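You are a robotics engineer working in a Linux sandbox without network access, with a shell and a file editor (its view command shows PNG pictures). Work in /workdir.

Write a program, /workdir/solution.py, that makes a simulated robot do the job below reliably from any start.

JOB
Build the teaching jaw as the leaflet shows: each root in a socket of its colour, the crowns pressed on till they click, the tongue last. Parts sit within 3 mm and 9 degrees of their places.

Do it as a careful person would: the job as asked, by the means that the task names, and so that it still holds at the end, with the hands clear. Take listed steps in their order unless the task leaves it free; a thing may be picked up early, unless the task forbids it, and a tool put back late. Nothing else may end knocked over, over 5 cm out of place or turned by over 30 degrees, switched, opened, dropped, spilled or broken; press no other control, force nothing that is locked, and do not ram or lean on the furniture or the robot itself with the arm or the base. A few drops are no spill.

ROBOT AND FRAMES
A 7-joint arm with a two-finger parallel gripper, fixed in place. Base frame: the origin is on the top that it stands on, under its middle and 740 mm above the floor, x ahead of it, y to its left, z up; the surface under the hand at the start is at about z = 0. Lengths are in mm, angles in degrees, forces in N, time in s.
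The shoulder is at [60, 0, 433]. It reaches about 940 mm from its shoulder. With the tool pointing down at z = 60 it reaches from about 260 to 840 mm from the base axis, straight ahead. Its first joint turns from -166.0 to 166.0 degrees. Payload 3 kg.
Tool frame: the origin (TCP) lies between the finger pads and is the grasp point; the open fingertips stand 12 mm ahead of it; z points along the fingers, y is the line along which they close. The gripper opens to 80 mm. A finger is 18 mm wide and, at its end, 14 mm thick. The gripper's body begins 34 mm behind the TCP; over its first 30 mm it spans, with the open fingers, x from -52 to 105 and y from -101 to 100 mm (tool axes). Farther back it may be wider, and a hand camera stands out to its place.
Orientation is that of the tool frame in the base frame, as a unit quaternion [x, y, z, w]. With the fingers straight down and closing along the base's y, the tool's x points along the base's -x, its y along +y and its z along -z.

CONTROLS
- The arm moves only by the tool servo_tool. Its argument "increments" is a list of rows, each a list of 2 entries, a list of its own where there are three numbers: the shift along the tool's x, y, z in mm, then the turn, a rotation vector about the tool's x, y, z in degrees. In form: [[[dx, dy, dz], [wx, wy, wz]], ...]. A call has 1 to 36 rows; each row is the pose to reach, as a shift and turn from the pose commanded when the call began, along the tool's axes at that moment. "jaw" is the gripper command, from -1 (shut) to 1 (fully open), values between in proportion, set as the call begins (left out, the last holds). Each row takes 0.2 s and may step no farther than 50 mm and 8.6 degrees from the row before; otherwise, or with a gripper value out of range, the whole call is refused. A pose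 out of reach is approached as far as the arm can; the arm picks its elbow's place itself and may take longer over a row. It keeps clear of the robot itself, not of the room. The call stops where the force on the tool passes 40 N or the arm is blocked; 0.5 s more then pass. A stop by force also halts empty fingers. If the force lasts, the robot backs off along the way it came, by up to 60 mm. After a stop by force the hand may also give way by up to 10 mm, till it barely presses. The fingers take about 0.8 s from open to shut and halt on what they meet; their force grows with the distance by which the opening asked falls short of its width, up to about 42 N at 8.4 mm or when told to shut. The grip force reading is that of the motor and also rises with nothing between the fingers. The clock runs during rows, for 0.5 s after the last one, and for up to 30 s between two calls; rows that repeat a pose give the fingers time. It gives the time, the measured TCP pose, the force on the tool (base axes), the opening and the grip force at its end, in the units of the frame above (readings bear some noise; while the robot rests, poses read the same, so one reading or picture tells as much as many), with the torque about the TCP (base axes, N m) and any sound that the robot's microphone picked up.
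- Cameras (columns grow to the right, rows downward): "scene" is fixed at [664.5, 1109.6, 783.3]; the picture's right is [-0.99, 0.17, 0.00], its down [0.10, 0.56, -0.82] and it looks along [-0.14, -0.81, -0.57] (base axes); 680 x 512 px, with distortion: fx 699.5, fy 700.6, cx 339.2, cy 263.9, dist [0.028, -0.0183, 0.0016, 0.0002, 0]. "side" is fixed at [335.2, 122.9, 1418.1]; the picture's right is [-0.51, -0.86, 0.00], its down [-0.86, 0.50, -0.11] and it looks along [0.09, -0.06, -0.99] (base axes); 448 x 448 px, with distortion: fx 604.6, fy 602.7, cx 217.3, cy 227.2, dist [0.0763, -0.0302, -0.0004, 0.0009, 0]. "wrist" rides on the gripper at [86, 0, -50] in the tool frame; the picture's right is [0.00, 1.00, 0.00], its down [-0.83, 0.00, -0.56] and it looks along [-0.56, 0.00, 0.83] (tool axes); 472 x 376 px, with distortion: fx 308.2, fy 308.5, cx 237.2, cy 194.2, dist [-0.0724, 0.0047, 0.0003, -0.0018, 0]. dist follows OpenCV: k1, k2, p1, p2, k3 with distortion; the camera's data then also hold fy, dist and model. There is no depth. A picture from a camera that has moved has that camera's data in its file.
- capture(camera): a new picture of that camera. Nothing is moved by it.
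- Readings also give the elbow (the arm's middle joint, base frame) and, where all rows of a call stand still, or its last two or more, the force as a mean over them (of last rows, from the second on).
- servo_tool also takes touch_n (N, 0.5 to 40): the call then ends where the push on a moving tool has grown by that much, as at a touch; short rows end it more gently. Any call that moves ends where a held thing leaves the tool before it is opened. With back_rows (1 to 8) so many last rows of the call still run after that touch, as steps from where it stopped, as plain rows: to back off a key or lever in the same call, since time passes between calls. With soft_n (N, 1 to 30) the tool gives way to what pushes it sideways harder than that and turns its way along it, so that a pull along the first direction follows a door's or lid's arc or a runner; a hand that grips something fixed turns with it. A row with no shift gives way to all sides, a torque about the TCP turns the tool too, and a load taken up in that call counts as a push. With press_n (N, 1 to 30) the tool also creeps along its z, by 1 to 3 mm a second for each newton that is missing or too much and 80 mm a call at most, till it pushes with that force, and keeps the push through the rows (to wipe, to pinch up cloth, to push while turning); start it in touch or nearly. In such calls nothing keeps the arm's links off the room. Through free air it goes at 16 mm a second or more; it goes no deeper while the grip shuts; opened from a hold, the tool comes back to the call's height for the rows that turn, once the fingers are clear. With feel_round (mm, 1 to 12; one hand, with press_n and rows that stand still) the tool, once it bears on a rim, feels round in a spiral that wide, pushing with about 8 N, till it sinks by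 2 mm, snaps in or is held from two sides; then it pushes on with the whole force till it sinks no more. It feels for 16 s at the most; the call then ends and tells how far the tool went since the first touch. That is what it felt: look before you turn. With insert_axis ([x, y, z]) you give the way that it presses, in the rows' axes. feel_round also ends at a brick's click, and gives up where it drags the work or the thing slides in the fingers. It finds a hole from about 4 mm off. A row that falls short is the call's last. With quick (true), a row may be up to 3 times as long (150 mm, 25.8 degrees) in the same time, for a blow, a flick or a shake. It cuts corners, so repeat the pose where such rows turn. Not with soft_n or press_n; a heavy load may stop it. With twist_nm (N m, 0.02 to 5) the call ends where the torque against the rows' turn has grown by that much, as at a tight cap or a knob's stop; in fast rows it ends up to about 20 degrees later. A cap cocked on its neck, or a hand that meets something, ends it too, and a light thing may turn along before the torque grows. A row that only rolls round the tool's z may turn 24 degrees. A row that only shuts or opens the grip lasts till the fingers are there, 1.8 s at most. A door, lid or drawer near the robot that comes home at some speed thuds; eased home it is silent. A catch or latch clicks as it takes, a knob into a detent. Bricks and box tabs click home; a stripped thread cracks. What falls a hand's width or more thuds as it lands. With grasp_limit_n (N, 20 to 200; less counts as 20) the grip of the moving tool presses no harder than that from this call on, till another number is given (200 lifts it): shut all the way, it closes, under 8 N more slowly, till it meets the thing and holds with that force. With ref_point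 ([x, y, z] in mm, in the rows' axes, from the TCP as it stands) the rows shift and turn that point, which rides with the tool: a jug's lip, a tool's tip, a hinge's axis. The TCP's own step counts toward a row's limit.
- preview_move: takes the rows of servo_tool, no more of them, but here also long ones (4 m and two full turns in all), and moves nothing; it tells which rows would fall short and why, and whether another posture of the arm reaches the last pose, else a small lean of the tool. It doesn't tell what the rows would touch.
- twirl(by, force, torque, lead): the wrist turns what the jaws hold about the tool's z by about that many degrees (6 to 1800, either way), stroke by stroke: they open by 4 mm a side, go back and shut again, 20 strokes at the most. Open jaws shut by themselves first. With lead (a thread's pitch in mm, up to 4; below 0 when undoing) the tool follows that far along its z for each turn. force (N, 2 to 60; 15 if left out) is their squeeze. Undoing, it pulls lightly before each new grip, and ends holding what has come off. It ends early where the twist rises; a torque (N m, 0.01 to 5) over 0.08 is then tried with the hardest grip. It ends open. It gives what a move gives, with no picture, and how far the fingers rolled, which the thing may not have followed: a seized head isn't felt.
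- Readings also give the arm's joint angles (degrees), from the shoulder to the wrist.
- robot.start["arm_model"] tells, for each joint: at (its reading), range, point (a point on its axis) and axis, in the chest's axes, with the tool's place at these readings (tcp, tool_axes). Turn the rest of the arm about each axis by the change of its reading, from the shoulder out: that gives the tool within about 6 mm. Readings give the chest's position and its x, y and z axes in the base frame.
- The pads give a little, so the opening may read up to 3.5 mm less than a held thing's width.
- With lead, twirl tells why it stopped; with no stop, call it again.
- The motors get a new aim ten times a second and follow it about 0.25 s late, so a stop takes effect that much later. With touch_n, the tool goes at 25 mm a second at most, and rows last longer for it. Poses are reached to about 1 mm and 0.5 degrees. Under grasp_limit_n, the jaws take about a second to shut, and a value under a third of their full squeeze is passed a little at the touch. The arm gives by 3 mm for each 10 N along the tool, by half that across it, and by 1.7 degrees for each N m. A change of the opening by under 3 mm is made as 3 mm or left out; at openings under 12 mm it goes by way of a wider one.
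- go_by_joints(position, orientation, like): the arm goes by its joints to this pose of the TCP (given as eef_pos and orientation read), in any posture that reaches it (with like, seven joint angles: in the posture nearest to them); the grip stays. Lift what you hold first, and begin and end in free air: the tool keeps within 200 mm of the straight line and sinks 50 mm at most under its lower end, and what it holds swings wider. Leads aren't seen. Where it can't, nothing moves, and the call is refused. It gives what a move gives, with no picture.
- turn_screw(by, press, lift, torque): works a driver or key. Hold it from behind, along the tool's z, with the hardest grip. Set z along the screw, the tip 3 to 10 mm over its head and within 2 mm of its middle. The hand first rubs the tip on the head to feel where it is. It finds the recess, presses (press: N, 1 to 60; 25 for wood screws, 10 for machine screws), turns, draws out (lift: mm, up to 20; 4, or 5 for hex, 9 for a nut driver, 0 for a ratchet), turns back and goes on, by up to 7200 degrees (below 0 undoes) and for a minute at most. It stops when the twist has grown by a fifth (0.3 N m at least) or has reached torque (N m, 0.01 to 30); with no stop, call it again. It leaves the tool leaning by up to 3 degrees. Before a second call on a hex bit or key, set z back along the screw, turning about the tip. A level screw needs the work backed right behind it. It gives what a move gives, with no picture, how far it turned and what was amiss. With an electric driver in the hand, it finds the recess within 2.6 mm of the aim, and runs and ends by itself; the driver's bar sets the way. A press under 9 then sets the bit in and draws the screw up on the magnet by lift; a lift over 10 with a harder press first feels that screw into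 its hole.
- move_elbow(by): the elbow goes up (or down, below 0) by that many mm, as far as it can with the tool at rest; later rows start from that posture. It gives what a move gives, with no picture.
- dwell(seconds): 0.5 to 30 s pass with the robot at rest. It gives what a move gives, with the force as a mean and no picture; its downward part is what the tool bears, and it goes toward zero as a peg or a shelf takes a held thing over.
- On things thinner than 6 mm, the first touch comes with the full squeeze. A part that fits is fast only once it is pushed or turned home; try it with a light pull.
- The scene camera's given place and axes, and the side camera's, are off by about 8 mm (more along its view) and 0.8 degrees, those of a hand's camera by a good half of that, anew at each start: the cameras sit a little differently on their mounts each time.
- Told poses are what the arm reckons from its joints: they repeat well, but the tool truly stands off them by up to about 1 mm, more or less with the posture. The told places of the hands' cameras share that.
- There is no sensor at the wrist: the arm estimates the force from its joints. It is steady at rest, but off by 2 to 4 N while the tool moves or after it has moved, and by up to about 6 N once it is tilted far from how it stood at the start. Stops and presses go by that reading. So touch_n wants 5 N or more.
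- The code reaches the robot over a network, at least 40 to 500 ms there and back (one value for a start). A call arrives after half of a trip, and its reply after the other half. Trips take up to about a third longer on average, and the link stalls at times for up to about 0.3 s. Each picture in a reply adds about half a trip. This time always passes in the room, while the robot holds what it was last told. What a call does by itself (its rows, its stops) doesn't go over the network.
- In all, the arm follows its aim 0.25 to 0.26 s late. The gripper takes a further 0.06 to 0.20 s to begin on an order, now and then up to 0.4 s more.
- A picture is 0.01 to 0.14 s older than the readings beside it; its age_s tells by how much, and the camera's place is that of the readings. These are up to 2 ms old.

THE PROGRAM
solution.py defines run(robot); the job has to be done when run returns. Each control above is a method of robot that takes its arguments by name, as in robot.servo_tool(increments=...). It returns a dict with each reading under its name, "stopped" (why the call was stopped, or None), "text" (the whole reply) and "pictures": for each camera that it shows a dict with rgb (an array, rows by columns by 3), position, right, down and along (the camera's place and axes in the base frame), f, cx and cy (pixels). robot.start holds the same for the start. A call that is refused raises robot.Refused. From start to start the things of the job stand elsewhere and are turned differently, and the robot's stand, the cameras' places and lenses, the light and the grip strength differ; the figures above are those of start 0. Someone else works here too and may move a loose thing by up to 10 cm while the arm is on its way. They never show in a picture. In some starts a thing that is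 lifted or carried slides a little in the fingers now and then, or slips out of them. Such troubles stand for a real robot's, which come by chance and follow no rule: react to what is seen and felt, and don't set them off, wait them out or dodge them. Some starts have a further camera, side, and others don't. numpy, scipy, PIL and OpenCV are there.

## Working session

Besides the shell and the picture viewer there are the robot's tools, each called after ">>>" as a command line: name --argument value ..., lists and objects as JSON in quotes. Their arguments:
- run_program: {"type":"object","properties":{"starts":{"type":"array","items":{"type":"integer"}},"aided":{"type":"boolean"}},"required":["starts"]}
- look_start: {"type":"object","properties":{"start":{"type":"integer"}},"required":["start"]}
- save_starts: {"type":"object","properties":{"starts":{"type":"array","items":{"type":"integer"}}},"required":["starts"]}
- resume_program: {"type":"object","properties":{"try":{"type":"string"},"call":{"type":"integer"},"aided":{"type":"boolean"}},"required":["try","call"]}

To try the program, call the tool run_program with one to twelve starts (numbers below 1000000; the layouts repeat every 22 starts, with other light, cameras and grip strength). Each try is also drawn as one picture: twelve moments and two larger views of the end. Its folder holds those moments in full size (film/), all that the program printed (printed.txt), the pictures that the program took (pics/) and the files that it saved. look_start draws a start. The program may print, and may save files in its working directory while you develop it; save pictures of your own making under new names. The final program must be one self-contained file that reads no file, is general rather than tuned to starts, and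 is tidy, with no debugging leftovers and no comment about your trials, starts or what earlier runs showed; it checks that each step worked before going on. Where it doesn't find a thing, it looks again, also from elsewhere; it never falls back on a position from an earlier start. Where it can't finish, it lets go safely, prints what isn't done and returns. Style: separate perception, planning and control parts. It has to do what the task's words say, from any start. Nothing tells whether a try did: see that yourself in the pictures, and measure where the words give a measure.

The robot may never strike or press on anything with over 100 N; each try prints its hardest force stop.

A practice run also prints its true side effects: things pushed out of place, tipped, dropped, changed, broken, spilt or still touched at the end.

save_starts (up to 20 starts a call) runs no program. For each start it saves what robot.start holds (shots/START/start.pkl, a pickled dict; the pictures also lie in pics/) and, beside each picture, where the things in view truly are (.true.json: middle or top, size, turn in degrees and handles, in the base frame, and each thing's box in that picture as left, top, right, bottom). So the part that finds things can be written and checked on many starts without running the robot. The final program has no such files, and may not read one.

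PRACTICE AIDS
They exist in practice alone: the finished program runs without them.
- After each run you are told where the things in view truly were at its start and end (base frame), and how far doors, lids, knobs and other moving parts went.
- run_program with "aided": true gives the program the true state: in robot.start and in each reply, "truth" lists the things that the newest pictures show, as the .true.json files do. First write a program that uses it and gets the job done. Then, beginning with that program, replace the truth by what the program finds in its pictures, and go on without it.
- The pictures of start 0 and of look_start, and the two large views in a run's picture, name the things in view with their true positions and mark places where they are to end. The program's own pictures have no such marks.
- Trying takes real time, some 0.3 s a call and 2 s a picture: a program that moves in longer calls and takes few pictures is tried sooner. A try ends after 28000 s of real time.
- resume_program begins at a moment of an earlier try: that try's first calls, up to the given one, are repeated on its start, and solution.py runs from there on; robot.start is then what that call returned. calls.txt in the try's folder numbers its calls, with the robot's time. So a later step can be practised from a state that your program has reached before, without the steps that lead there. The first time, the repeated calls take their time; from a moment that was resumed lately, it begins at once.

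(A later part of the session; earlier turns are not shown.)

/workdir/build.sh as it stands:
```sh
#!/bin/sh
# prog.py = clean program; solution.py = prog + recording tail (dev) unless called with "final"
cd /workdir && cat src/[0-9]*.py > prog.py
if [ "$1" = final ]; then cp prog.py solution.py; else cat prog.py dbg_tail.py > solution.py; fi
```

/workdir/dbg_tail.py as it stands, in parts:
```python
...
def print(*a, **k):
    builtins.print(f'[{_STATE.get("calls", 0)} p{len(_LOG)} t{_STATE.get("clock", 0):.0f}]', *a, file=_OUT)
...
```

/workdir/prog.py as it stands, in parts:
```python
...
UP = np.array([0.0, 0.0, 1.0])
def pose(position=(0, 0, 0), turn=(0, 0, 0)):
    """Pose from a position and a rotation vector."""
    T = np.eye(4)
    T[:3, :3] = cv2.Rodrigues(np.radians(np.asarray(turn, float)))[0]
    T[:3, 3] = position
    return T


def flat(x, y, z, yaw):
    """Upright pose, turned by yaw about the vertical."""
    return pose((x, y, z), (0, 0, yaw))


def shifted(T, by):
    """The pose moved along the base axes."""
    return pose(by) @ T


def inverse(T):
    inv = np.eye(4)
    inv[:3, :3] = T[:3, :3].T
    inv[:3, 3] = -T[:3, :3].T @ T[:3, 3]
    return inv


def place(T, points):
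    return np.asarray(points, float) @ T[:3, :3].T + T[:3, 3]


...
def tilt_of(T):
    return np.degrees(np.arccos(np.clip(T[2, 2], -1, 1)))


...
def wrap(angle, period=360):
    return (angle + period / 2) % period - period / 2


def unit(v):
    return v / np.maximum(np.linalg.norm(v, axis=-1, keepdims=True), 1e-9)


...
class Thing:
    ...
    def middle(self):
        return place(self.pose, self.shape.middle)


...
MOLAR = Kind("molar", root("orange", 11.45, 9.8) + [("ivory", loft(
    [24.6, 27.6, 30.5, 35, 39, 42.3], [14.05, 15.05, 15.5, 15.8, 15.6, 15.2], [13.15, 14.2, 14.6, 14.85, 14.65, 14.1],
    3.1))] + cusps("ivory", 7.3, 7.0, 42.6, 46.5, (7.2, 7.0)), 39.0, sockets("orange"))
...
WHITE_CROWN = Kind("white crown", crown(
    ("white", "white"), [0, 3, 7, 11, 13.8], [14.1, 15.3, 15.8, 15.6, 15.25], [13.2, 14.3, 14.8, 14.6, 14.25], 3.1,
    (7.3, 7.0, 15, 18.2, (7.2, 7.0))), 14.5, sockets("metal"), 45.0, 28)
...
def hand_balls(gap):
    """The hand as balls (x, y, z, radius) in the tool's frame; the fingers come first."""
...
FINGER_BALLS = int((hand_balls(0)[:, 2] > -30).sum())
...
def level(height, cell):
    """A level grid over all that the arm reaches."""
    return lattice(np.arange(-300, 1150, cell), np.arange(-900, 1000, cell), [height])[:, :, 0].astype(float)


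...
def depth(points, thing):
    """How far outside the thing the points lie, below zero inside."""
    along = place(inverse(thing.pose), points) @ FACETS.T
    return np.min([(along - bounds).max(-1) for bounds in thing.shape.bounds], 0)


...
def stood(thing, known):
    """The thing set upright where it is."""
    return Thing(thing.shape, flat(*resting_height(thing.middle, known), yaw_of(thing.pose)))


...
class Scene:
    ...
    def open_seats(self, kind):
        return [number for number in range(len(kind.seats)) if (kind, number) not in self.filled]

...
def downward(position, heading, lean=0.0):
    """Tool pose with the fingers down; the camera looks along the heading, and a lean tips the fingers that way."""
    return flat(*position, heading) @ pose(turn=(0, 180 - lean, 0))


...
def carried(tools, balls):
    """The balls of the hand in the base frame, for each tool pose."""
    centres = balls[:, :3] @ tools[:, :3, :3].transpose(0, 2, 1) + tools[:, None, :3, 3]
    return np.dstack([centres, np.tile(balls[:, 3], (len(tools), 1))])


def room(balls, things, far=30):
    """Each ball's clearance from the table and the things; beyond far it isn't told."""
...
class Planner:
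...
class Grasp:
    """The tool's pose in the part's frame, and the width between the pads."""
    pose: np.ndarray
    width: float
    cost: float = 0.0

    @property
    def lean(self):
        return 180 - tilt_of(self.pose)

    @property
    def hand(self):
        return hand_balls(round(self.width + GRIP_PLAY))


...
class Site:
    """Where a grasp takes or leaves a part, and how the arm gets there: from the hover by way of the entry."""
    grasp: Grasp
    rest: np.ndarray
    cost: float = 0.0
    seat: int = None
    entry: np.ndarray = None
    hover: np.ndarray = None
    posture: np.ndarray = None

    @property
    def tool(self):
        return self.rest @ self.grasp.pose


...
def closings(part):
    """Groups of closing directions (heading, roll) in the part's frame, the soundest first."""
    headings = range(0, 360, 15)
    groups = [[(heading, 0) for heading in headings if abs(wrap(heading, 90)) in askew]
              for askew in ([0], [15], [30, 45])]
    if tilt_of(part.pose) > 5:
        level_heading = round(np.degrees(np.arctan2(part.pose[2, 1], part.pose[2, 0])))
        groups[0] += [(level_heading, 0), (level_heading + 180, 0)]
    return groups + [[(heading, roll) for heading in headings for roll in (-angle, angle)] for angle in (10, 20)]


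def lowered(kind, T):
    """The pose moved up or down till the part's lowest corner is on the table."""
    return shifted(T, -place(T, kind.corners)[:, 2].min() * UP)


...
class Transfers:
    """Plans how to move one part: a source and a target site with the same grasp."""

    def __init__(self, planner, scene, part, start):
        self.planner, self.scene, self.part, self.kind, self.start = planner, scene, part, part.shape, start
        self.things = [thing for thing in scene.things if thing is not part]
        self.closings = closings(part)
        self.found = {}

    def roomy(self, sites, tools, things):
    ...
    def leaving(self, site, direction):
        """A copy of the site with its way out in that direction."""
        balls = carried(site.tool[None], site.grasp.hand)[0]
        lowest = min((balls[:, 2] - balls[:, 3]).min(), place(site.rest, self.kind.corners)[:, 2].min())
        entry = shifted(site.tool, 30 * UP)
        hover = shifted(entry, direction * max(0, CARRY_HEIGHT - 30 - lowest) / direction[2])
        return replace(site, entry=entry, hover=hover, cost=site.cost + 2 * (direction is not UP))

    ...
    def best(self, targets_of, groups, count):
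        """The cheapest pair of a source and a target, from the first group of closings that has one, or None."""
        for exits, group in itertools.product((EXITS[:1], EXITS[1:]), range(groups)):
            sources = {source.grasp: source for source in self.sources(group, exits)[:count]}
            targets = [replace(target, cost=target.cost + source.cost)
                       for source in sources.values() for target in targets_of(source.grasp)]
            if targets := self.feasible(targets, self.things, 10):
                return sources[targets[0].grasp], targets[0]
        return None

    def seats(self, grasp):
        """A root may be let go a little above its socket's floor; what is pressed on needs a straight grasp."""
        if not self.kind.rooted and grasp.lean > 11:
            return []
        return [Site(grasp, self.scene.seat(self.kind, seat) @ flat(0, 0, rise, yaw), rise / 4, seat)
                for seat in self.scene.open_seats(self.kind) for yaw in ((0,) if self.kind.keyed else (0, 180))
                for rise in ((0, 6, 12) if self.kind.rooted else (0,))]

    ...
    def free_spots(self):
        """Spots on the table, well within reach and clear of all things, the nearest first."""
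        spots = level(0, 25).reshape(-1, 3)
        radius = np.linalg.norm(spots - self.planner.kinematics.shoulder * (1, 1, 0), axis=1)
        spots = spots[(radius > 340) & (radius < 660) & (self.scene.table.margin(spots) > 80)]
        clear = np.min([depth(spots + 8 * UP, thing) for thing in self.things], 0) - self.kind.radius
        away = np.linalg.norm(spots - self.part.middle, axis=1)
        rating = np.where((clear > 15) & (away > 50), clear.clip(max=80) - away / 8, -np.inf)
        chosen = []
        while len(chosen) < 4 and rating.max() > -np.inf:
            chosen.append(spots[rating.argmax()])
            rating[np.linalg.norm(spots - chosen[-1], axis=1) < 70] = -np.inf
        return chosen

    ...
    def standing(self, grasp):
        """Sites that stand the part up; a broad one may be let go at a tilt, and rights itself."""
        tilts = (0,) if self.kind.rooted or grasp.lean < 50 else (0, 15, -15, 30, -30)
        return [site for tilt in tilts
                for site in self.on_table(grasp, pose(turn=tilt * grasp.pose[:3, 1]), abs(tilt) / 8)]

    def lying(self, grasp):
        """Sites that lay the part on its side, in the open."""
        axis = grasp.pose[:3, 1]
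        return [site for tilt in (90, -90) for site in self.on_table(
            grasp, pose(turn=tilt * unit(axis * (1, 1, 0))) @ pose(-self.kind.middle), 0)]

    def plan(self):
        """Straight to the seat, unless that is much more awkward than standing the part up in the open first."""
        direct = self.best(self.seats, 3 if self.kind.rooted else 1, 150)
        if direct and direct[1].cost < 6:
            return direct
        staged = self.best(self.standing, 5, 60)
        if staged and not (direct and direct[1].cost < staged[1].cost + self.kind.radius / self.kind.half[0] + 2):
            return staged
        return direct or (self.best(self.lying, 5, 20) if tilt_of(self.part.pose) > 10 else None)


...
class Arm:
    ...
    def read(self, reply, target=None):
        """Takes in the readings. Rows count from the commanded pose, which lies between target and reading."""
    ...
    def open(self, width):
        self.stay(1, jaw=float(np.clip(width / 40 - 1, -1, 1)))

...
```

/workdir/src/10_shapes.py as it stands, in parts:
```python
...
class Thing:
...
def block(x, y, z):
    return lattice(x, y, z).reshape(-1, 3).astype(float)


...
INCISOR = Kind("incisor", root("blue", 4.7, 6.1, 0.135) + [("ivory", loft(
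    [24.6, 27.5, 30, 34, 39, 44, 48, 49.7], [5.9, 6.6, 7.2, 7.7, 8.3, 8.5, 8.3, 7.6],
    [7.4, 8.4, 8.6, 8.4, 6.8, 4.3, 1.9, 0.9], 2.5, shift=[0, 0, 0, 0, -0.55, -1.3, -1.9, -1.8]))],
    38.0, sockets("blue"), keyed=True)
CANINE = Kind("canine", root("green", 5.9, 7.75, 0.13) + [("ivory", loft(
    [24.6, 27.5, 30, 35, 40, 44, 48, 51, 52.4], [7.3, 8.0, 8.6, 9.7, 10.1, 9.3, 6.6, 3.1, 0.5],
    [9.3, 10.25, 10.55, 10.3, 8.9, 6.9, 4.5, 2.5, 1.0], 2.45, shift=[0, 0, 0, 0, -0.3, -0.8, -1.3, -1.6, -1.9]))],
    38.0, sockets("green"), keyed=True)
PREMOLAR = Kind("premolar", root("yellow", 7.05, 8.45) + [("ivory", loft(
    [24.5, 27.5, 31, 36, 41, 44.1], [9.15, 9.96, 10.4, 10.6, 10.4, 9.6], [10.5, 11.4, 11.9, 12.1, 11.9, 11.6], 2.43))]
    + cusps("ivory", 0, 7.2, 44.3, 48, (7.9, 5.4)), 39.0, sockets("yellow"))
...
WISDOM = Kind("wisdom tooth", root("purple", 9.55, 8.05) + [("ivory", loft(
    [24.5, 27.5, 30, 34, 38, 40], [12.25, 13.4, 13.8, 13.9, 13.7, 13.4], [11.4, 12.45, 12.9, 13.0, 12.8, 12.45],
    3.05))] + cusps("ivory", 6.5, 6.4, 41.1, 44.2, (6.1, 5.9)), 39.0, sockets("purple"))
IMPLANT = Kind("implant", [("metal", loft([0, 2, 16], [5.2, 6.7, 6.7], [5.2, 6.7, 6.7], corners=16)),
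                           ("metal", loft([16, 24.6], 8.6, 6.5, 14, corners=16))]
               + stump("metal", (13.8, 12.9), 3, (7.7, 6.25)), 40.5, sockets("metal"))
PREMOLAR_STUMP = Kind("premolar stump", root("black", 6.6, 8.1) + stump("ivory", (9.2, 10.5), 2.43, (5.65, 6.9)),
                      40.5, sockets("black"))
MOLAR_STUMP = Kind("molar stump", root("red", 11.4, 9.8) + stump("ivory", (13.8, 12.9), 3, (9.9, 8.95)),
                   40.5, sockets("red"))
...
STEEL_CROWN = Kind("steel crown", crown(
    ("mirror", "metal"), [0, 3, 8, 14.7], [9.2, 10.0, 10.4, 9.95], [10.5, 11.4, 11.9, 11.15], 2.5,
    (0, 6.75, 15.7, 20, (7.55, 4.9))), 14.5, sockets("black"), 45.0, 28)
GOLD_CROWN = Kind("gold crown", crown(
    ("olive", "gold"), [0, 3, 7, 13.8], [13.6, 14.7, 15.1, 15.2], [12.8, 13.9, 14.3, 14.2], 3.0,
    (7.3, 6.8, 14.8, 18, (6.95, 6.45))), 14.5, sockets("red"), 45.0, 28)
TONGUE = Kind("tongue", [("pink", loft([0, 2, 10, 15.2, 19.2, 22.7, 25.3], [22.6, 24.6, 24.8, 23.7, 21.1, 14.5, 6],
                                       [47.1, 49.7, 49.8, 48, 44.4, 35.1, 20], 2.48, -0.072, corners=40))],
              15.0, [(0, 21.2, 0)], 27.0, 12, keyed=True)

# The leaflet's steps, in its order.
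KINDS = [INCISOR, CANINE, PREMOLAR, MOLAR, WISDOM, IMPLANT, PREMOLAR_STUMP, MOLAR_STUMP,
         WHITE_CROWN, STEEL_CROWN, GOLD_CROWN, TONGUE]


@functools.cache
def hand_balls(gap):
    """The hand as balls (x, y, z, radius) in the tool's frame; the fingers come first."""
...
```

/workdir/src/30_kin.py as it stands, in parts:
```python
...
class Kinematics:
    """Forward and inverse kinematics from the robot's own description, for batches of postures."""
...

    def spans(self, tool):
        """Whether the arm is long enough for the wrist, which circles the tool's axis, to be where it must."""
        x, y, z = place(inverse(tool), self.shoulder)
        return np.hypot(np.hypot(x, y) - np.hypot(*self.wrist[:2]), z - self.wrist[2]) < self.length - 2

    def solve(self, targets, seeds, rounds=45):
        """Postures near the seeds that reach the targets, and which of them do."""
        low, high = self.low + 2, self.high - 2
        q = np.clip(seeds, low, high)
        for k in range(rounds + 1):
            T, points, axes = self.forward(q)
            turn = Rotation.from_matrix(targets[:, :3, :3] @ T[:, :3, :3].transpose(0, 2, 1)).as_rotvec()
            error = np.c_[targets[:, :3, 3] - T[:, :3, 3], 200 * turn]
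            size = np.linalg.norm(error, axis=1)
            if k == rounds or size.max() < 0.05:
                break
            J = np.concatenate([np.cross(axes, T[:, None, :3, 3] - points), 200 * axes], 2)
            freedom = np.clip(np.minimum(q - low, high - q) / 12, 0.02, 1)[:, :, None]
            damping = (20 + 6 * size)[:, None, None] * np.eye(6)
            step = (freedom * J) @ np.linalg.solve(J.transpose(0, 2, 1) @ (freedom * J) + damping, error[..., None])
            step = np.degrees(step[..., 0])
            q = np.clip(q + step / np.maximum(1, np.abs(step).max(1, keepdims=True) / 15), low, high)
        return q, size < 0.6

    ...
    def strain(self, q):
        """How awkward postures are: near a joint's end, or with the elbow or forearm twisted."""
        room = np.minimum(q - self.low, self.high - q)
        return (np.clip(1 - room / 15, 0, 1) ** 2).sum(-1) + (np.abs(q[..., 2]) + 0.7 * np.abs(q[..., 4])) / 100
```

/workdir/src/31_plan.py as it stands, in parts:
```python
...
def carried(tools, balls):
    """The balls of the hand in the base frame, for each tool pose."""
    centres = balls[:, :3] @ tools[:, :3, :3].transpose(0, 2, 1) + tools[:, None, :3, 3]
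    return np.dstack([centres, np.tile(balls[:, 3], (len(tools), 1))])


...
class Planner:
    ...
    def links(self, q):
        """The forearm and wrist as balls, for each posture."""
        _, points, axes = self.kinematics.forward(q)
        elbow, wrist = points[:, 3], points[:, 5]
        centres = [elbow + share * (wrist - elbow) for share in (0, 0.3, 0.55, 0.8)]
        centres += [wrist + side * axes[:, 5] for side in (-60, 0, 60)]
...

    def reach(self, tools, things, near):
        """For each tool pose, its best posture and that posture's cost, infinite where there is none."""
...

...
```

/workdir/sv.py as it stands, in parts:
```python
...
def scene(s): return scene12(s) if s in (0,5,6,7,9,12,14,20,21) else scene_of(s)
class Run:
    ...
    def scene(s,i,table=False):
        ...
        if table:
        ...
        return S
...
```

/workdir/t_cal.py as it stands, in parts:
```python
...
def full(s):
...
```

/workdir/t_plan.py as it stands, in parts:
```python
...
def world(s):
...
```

```bash
cd /workdir && cat > t_brute2.py <<'E'
from sv import *
from t_plan import *
s=int(sys.argv[1]); c=np.array(list(map(float,sys.argv[2:4]))); L,S=world(s); pl=Planner(Kinematics(L['start'])); Kn=pl.kinematics
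p=min((f.thing for f in S.sightings),key=lambda t:np.linalg.norm(t.middle[:2]-c)); rng=np.random.default_rng(0)
def score(X,gap):
    T=np.array([flat(p.middle[0],p.middle[1],x[3],x[0])@pose((x[4],x[5],0))@pose(turn=(x[1],0,0))@downward((0,0,0),0,x[2]) for x in X])
    g=room(carried(T,hand_balls(gap)),S.standing,40)
    sh=np.array([place(inverse(t),Kn.shoulder) for t in T]); sp=Kn.length-np.hypot(np.hypot(sh[:,0],sh[:,1])-88,sh[:,2]+207)
    return np.minimum(np.minimum(g[:,:FINGER_BALLS].min(1)*6,g[:,FINGER_BALLS:].min(1)),sp),g[:,FINGER_BALLS:].min(1),sp
zs={WHITE_CROWN:(12,20),MOLAR:(14,44)}.get(p.shape,(14,44))
for name,off,rollmax,gap in (('centred',0,20,40),('centred30',0,35,40),('offset',22,10,80),('offset',22,20,80),('offset',22,35,80)):
    lo=np.array([-360,-rollmax,-70,zs[0],-10,-off]); hi=np.array([360,rollmax,70,zs[1],10,off+1e-9])
    X=rng.uniform(lo,hi,(6000,6))
    for it in range(9):
        v,a,b=score(X,gap); o=np.argsort(-v)[:30]; best=(X[o[0]],v[o[0]],a[o[0]],b[o[0]])
        X=np.vstack([X[o],(np.repeat(X[o],30,0)+rng.normal(size=(900,6))*np.array([12,6,8,3,3,5])*.72**it).clip(lo,hi)])
    print(name,rollmax,'heading roll lean z u off',best[0].round(),'margin',np.round(best[1:],1),flush=True)
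E
export OMP_NUM_THREADS=1; (timeout 560 python t_brute2.py 6 837 94 > v/a.txt &  timeout 560 python t_brute2.py 19 861 140 > v/b.txt; wait); cat v/a.txt v/b.txt
```

```text
centred 20 heading roll lean z u off [284.   7.  29.  20. -10.   0.] margin [ 6.8  6.8 12.2]
centred30 35 heading roll lean z u off [284.   8.  29.  20. -10.   0.] margin [ 6.8  6.8 12.4]
offset 10 heading roll lean z u off [-326.   -7.    0.   20.    7.   22.] margin [7.2 7.2 7.8]
offset 20 heading roll lean z u off [-325.   -7.   -2.   20.    3.   22.] margin [6.8 6.8 6.8]
offset 35 heading roll lean z u off [36. -7. -3. 20.  1. 22.] margin [7.1 7.2 7.1]
centred 20 heading roll lean z u off [-100.   18.  -56.   35.    7.    0.] margin [5.4 5.4 6.6]
centred30 35 heading roll lean z u off [260.  17. -53.  29.  10.   0.] margin [6.7 6.7 6.9]
offset 10 heading roll lean z u off [-114.   10.  -60.   32.   10.   22.] margin [4.  4.  4.1]
offset 20 heading roll lean z u off [200.  20. -14.  44.  -9. -22.] margin [6.9 6.9 7. ]
offset 35 heading roll lean z u off [198.  35. -19.  44. -10. -22.] margin [11.1 11.3 11.1]
```

```bash
cd /workdir
python - <<'E'
p='/workdir/src/30_kin.py'; s=open(p).read()
a=s.index('    def spans('); b=s.index('    def solve(')
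s=s[:a]+'''    def spare(self, tools):
        """By how much the arm is longer than it must be for these tool poses; the wrist circles the tool's axis."""
        x, y, z = np.einsum("ni,nij->jn", self.shoulder - tools[:, :3, 3], tools[:, :3, :3])
        return self.length - np.hypot(np.hypot(x, y) - np.hypot(*self.wrist[:2]), z - self.wrist[2])

'''+s[b:]
open(p,'w').write(s)
p='/workdir/src/31_plan.py'; s=open(p).read()
s=s.replace('''    """The balls of the hand in the base frame, for each tool pose."""
    centres = balls[:, :3] @ tools[:, :3, :3].transpose(0, 2, 1) + tools[:, None, :3, 3]
    return np.dstack([centres, np.tile(balls[:, 3], (len(tools), 1))])
''','''    """The balls of the hand in the base frame, for each tool pose."""
    centres = balls[..., :3] @ tools[..., :3, :3].swapaxes(-1, -2) + tools[..., None, :3, 3]
    return np.concatenate([centres, np.broadcast_to(balls[..., 3:], centres[..., :1].shape)], -1)
''')
open(p,'w').write(s)
p='/workdir/src/10_shapes.py'; s=open(p).read()
a=s.index("# The leaflet's steps"); b=s.index('@functools.cache\ndef hand_balls')
s=s[:a]+'''# The leaflet's steps, in its order.
STEPS = [[INCISOR], [CANINE], [PREMOLAR], [MOLAR], [WISDOM], [IMPLANT, PREMOLAR_STUMP, MOLAR_STUMP],
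         [WHITE_CROWN, STEEL_CROWN, GOLD_CROWN], [TONGUE]]
KINDS = sum(STEPS, [])


'''+s[b:]
s=s.replace('27.0, 12, keyed=True','27.0, 22, keyed=True')
open(p,'w').write(s)
E
cat > src/32_grasp.py <<'E'


# ======================================================================================
# Planning: grasps, and transfers of a part to its seat or to a spot for a better grasp
# ======================================================================================

CARRY_HEIGHT = 88
GRIP_PLAY = 9
LEANS = np.array([10, *range(20, 71, 5), 80, *range(90, 181, 15)])
# Ways out of a site, once the hand has risen clear of the part: straight up, or slanting to get from under something.
EXITS = [UP] + [place(flat(0, 0, 0, heading), unit(np.array([1, 0, 0.7]))) for heading in range(0, 360, 45)]


@dataclass(eq=False)
class Grasp:
    """The tool's pose in the part's frame, and the width between the pads."""
    pose: np.ndarray
    width: float

    @property
    def lean(self):
        return 180 - tilt_of(self.pose)


@dataclass(eq=False)
class Site:
    """Where a grasp takes or leaves a part, and how the arm gets there: from the hover by way of the entry."""
    grasp: Grasp
    rest: np.ndarray
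    cost: float = 0.0
    seat: int = None
    entry: np.ndarray = None
    hover: np.ndarray = None
    posture: np.ndarray = None

    @property
    def tool(self):
        return self.rest @ self.grasp.pose


def cheapest(sites):
    return sorted((site for site in sites if site.cost < np.inf), key=lambda site: site.cost)


@functools.lru_cache(100)
def grasps_along(kind, heading, roll):
    """Poses, widths and costs of the grasps that close along one direction and meet the kind well inside the pads."""
    frame = flat(0, 0, kind.grip, heading) @ pose(turn=(roll, 0, 0))
    cells = block(np.arange(-24, 25), [0], np.arange(-28, 23))
    front, back = np.full(len(cells), -np.inf), np.full(len(cells), np.inf)
    for piece in kind.pieces:
        sides = ConvexHull(place(inverse(frame), piece)).equations
        facing = sides[:, 1] + 1e-9
        crossing = -(cells @ sides[:, :3].T + sides[:, 3]) / facing
        low, high = crossing[:, facing < 0].max(1), crossing[:, facing > 0].min(1)
        front, back = np.where(low < high, [np.maximum(front, high), np.minimum(back, low)], [front, back])
    cells, front, back = (values[front > back] for values in (cells, front, back))
    askew = abs(wrap(heading, 90))
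    found = []
    for lean in (0, *LEANS, *-LEANS):
        shifts = np.unique(block(-np.sign(lean) * np.array([0, 4, 7, 9, 11]), [0], [-12, -8, -4, 0, 3, 6, 9]), axis=0)
        turned = downward((0, 0, 0), 0, lean)
        inset = ((9, 1, 12) - np.abs((cells - shifts[:, None]) @ turned[:3, :3]))[..., ::2].min(-1)
        (near, far), inner = ((np.where(inset > edge, back, 99).min(1), np.where(inset > edge, front, -99).max(1))
                              for edge in (0, 2.5))
        width = far - near
        slope = width - (inner[1] - inner[0])
        costs = (abs(lean) / 30 + askew / 15 + min(askew / 5, 1) + abs(roll) / 4 + np.abs(shifts).sum(1) / 10
                 + 2 * slope)
        poses = np.tile(turned, (len(shifts), 1, 1))
        poses[:, :3, 3] = shifts + np.outer(near + far, (0, 0.5, 0))
        good = ((inset > 2.5).sum(1) > 20) & (slope < 1.5) & (width < 80 - GRIP_PLAY)
        found.append((frame @ poses[good], width[good], costs[good]))
    return [np.concatenate(column) for column in zip(*found)]


def closings(part):
    """Groups of closing directions (heading, roll) in the part's frame, the soundest first."""
    headings = range(0, 360, 15)
    groups = [[(heading, 0) for heading in headings if abs(wrap(heading, 90)) in askew]
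              for askew in ([0], [15], [30, 45])]
    if tilt_of(part.pose) > 5:
        level_heading = round(np.degrees(np.arctan2(part.pose[2, 1], part.pose[2, 0])))
        groups[0] += [(level_heading, 0), (level_heading + 180, 0)]
    groups += [list(itertools.product(headings, (-roll, roll))) for roll in (10, 20)]
    return groups + [list(itertools.product(range(0, 360, 5), (-roll, roll))) for roll in (6, 16)]


def lowered(kind, T):
    """The pose moved up or down till the part's lowest corner is on the table."""
    return shifted(T, -place(T, kind.corners)[:, 2].min() * UP)


class Transfers:
    """Plans how to move one part: a source and a target site with the same grasp."""

    def __init__(self, planner, scene, part, start):
        self.planner, self.scene, self.part, self.kind, self.start = planner, scene, part, part.shape, start
        self.things = [thing for thing in scene.things if thing is not part]
        self.closings = closings(part)
        self.taken = {}

    def hardship(self, paths, widths, things):
        """The cost of little room and a stretched arm along each path of tool poses; infinite where it can't be."""
        spare = self.planner.kinematics.spare(paths[:, 0])
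        costs = np.where((spare > 4) & (paths[:, 0, 2, 2] < -0.3), np.exp(-np.abs(spare) / 12), np.inf)
        possible = np.flatnonzero(costs < np.inf)
        for batch in np.array_split(possible, len(possible) // 200 + 1) if len(possible) else ():
            hands = np.array([hand_balls(round(width + GRIP_PLAY)) for width in widths[batch]])
            gaps = room(carried(paths[batch], hands[:, None]), things, 12).min(1)
            margin = np.minimum(gaps[:, :FINGER_BALLS].min(1) - 0.3, gaps[:, FINGER_BALLS:].min(1) / 2.5 - 1)
            costs[batch] += np.where(margin > 0, 0.5 / (0.4 + np.abs(margin)), np.inf)
        return costs

    def roomy(self, sites, path, things):
        if sites:
            paths, widths = np.array([path(site) for site in sites]), np.array([site.grasp.width for site in sites])
            for site, cost in zip(sites, self.hardship(paths, widths, things)):
                site.cost += cost
        return cheapest(sites)

    def leaving(self, site, direction):
        """A copy of the site with its way out in that direction."""
        balls = carried(site.tool, hand_balls(round(site.grasp.width)))
        lowest = min((balls[:, 2] - balls[:, 3]).min(), place(site.rest, self.kind.corners)[:, 2].min())
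        entry = shifted(site.tool, 30 * UP)
        hover = shifted(entry, direction * max(0, CARRY_HEIGHT - 30 - lowest) / direction[2])
        return replace(site, entry=entry, hover=hover, cost=site.cost + 2 * (direction is not UP))

    def reachable(self, sites):
        kinematics = self.planner.kinematics
        low, costs = self.planner.reach(np.array([site.tool for site in sites]), self.things, self.start)
        high, valid = kinematics.solve(np.array([site.hover for site in sites]), low)
        valid &= room(self.planner.links(high), self.things).min(1) > 8
        for site, cost, posture in zip(sites, np.where(valid, costs + kinematics.strain(high), np.inf), high):
            site.cost, site.posture = site.cost + cost, posture
        return cheapest(sites)

    def accessible(self, sites, things, limit, exits):
        """The cheapest of the sites from which the hand gets out, and which the arm reaches all the way."""
        def way_out(site):
            return [shifted(start, share * (end - start)[:3, 3]) for share in (0.2, 0.45, 0.7, 1)
                    for start, end in ((site.tool, site.entry), (site.entry, site.hover))]

        chosen = []
        for first in range(0, min(len(sites), 3000), 50):
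            options = [self.roomy([self.leaving(site, direction) for site in sites[first:first + 50]], way_out, things)
                       for direction in exits]
            batch = list({(site.grasp, id(site.rest)): site for site in cheapest(sum(options, []))[::-1]}.values())
            chosen += self.reachable(batch) if batch else []
            if len(chosen) >= limit:
                break
        return cheapest(chosen)[:limit]

    def sources(self, group, exits):
        things = self.things + [self.part]
        if group not in self.taken:
            sites = []
            for closing in self.closings[group]:
                poses, widths, costs = grasps_along(self.kind, *closing)
                costs = costs + self.hardship((self.part.pose @ poses)[:, None], widths, things)
                sites += [Site(Grasp(poses[k], widths[k]), self.part.pose, costs[k])
                          for k in np.flatnonzero(costs < np.inf)]
            self.taken[group] = cheapest(sites)
        if (group, len(exits)) not in self.taken:
            self.taken[group, len(exits)] = self.accessible(self.taken[group], things, 150, exits)
        return self.taken[group, len(exits)]

    def target(self, sites):
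        """The best of these target sites, or None."""
        found = self.accessible(self.roomy(sites, lambda site: [site.tool], self.things), self.things, 10, EXITS[:1])
        return found[0] if found else None

    def best(self, targets_of, groups, count):
        """The cheapest pair of a source and a target, from the first group of closings that has one, or None."""
        for group, exits in itertools.product(range(groups), (EXITS[:1], EXITS[1:])):
            sources = {source.grasp: source for source in self.sources(group, exits)[:count]}
            if target := self.target([replace(target, cost=target.cost + source.cost)
                                      for source in sources.values() for target in targets_of(source.grasp)]):
                return sources[target.grasp], target
        return None

    def seats(self, grasp):
        """A root may be let go a little above its socket's floor; what is pressed on needs a straight grasp."""
        if not self.kind.rooted and grasp.lean > 14:
            return []
        return [Site(grasp, self.scene.seat(self.kind, seat) @ flat(0, 0, rise, yaw), rise / 4, seat)
                for seat in self.scene.open_seats(self.kind) for yaw in ((0,) if self.kind.keyed else (0, 180))
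                for rise in ((0, 6, 12, 15) if self.kind.rooted else (0,))]

    @functools.cached_property
    def free_spots(self):
        """Spots on the table, well within reach and clear of all things, the nearest first."""
        spots = level(0, 25).reshape(-1, 3)
        radius = np.linalg.norm(spots - self.planner.kinematics.shoulder * (1, 1, 0), axis=1)
        spots = spots[(radius > 340) & (radius < 660) & (self.scene.table.margin(spots) > 80)]
        clear = np.min([depth(spots + 8 * UP, thing) for thing in self.things], 0) - self.kind.radius
        away = np.linalg.norm(spots - self.part.middle, axis=1)
        rating = np.where((clear > 15) & (away > 50), clear.clip(max=80) - away / 8, -np.inf)
        chosen = []
        while len(chosen) < 4 and rating.max() > -np.inf:
            chosen.append(spots[rating.argmax()])
            rating[np.linalg.norm(spots - chosen[-1], axis=1) < 70] = -np.inf
        return chosen

    def on_table(self, grasp, attitude, cost):
        attitude = lowered(self.kind, attitude)
        if (attitude @ grasp.pose)[2, 2] > -0.3:
            return []
        return [Site(grasp, flat(*spot, yaw) @ attitude, cost + rank / 4)
                for rank, spot in enumerate(self.free_spots) for yaw in range(0, 360, 60)]

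    def standing(self, grasp):
        """Sites that stand the part up; a broad one may be let go at a tilt, and rights itself."""
        tilts = (0,) if self.kind.rooted or grasp.lean < 50 else (0, 15, -15, 30, -30)
        return [site for tilt in tilts
                for site in self.on_table(grasp, pose(turn=tilt * grasp.pose[:3, 1]), abs(tilt) / 8)]

    def lying(self, grasp):
        """Sites that lay the part on its side, in the open."""
        axis = unit(grasp.pose[:3, 1] * (1, 1, 0))
        return [site for tilt in (90, -90)
                for site in self.on_table(grasp, pose(turn=tilt * axis) @ pose(-self.kind.middle), 0)]

    def direct(self):
        return self.best(self.seats, 4 if self.kind.rooted else 1, 150)

    def aside(self):
        return self.best(self.standing, len(self.closings), 60)

    def plan(self):
        """Straight to the seat, unless that is much more awkward than standing the part up in the open first."""
        direct = self.direct()
        if direct and direct[1].cost < 7:
            return direct
        staged = self.aside()
        if staged and direct:
            there = Transfers(self.planner, self.scene, stood(Thing(self.kind, staged[1].rest), []), self.start)
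            there.things = self.things
            onward = there.direct()
            risk = 2 * self.kind.radius / self.kind.half[0] - 3
            return staged if onward and staged[1].cost + onward[1].cost + risk < direct[1].cost else direct
        if staged or direct or tilt_of(self.part.pose) < 10:
            return staged or direct
        return self.best(self.lying, len(self.closings), 20)

    def onward(self, grasp, to_seat):
        """The best target for a part that is already in the fingers, or None."""
        for targets_of in (self.seats, self.standing, self.lying)[not to_seat:]:
            if target := self.target(targets_of(grasp)):
                return target
        return None
E
export OMP_NUM_THREADS=1; ./build.sh; (timeout 560 python t_plan.py 6 16 5 3 > v/a.txt &  timeout 560 python t_plan.py 19 9 20 7 > v/b.txt; wait); cat v/a.txt v/b.txt | grep -v tongue | cut -c1-170
```

```text
6   white crown [837.  94.   9.] tilt0 lean45 askew15 roll0 w28.6 tcp[11. -2. 24.] tools 45->45 cost12.5 TABLE [475. 325.] tilt0 2.2s
6   gold crown [850. 153.   9.] tilt0 lean30 askew0 roll0 w30.3 tcp[-0.  0. 24.] tools 30->30 cost5.3 TABLE [575. 400.] tilt0 3.0s
6 done 20 moves 23 60s
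16   incisor [233. 139.  25.] tilt0 lean45 askew0 roll0 w16.9 tcp[ 0. -0. 41.] tools 45->45 cost3.8 seat3 z18 3.4s
16   canine [363. 107.  30.] tilt0 lean0 askew0 roll0 w21.0 tcp[ 0.  0. 41.] tools 0->0 cost6.4 seat1 z30 2.4s
16   white crown [490. 614.   9.] tilt0 lean0 askew15 roll0 w33.0 tcp[-0. -0. 14.] tools 0->0 cost3.5 TABLE [150. 650.] tilt0 2.0s
16   gold crown [412. 705.   9.] tilt0 lean10 askew0 roll0 w30.3 tcp[ 0. -0. 18.] tools 10->10 cost2.6 TABLE [150. 650.] tilt0 6.3s
16 done 20 moves 22 53s
5   incisor [445. -84.  14.] tilt64 lean50 askew41 roll0 w17.2 tcp[-8.  7. 34.] tools 14->50 cost12.7 seat2 z24 6.3s
5   implant [849. 164.  19.] tilt0 lean50 askew30 roll0 w17.6 tcp[-3.  2. 44.] tools 50->50 cost9.6 TABLE [475. 375.] tilt0 4.7s
5 done 20 moves 22 58s
3   incisor [229. -90.  29.] tilt0 lean45 askew0 roll0 w17.1 tcp[ 4. -0. 41.] tools 45->45 cost5.5 seat3 z18 3.5s
3   incisor [ 193. -130.   29.] tilt0 lean40 askew0 roll0 w16.9 tcp[-0.  0. 38.] tools 40->40 cost2.8 TABLE [ 250. -350.] tilt0 5.4s
3 done 20 moves 21 55s
19   premolar [235. 212.  24.] tilt0 lean10 askew0 roll0 w21.1 tcp[-0.  0. 39.] tools 10->10 cost2.1 TABLE [275. 275.] tilt0 10.6s
19  NO PLAN molar [array([861., 140.,  23.])] [0]
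19   premolar stump [ 186. -146.   19.] tilt0 lean40 askew0 roll0 w11.3 tcp[ 0. -0. 44.] tools 40->40 cost3.1 TABLE [ 275. -275.] tilt0 4.8s
19   steel crown [773. 431.  10.] tilt0 lean30 askew0 roll0 w20.7 tcp[ 0. -0. 18.] tools 30->30 cost4.4 TABLE [500. 475.] tilt0 4.8s
19 done 19 moves 22 136s
9   premolar [868.  47.  24.] tilt0 lean22 askew30 roll-10 w23.2 tcp[ 4. 10. 48.] tools 22->22 cost15.8 seat0 z18 21.9s
9   white crown [869. 229.   9.] tilt0 lean30 askew0 roll0 w29.3 tcp[-7. -0. 20.] tools 30->30 cost6.5 TABLE [550. 425.] tilt0 3.3s
9 done 20 moves 21 79s
20   canine [321.  46.   7.] tilt84 lean65 askew15 roll10 w21.7 tcp[11. -3. 34.] tools 19->25 cost12.4 TABLE [ 300. -218.] tilt90 101.2s
20   canine [ 325. -225.   10.] tilt90 lean65 askew15 roll0 w21.2 tcp[ 7. -2. 38.] tools 25->65 cost7.1 TABLE [ 375. -225.] tilt0 4.5s
20   premolar [172. 206.  24.] tilt0 lean25 askew0 roll0 w21.1 tcp[-0. -4. 39.] tools 25->25 cost2.8 TABLE [175. 325.] tilt0 7.6s
20 done 20 moves 24 170s
7   incisor [233.  75.  25.] tilt0 lean45 askew0 roll0 w16.9 tcp[-0.  0. 41.] tools 45->45 cost4.3 seat0 z18 4.4s
7   canine [801. 154.  26.] tilt0 lean10 askew0 roll0 w20.1 tcp[ 0. -0. 38.] tools 10->10 cost3.2 TABLE [425. 375.] tilt0 3.2s
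7   premolar [858.  68.  24.] tilt0 lean22 askew30 roll20 w26.1 tcp[-2. -1. 41.] tools 22->22 cost11.2 TABLE [425. 375.] tilt0 28.1s
7 done 20 moves 22 83s
```

```bash
cd /workdir && ls && wc -l src/* && cat build.sh
```

```text
build.sh
cal0.pkl
col.pkl
core0.py
crops.py
dbg_tail.py
exp.py
fake.py
fitjaw.py
fitshape.py
fix.pkl
jawfit.pkl
jawfit16.pkl
m1.py
m2.py
pics
prog.py
rect.py
runs
shape_canine.json
shape_gold.json
shape_implant.json
shape_incisor.json
shape_molar.json
shape_mstump.json
shape_premolar.json
shape_pstump.json
shape_steel.json
shape_tongue.json
shape_white.json
shape_wisdom.json
shots
solution.py
src
start0
sv.py
t_b2.py
t_box.py
t_brute.py
t_brute2.py
t_cal.py
t_col.py
t_col2.py
t_col3.py
t_cue.py
t_dbg.py
t_exp.py
t_fit.py
t_fix.py
t_j2.py
t_jaw.py
t_jawshape.py
t_kin.py
t_leaf.py
t_moved.py
t_ortho.py
t_parts.py
t_plan.py
t_sh2.py
t_shapes.py
t_show.py
t_tongue.py
t_tray.py
t_why.py
tl.py
tune.py
v
world0.pkl
xlib.py
   82 src/00_head.py
  181 src/10_shapes.py
  151 src/20_view.py
  134 src/21_fit.py
   89 src/22_find.py
  239 src/23_parts.py
   69 src/24_scene.py
   85 src/30_kin.py
  132 src/31_plan.py
  252 src/32_grasp.py
   68 src/40_arm.py
  281 src/50_job.py
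 1763 total
#!/bin/sh
# prog.py = clean program; solution.py = prog + recording tail (dev) unless called with "final"
cd /workdir && cat src/[0-9]*.py > prog.py
if [ "$1" = final ]; then cp prog.py solution.py; else cat prog.py dbg_tail.py > solution.py; fi
```

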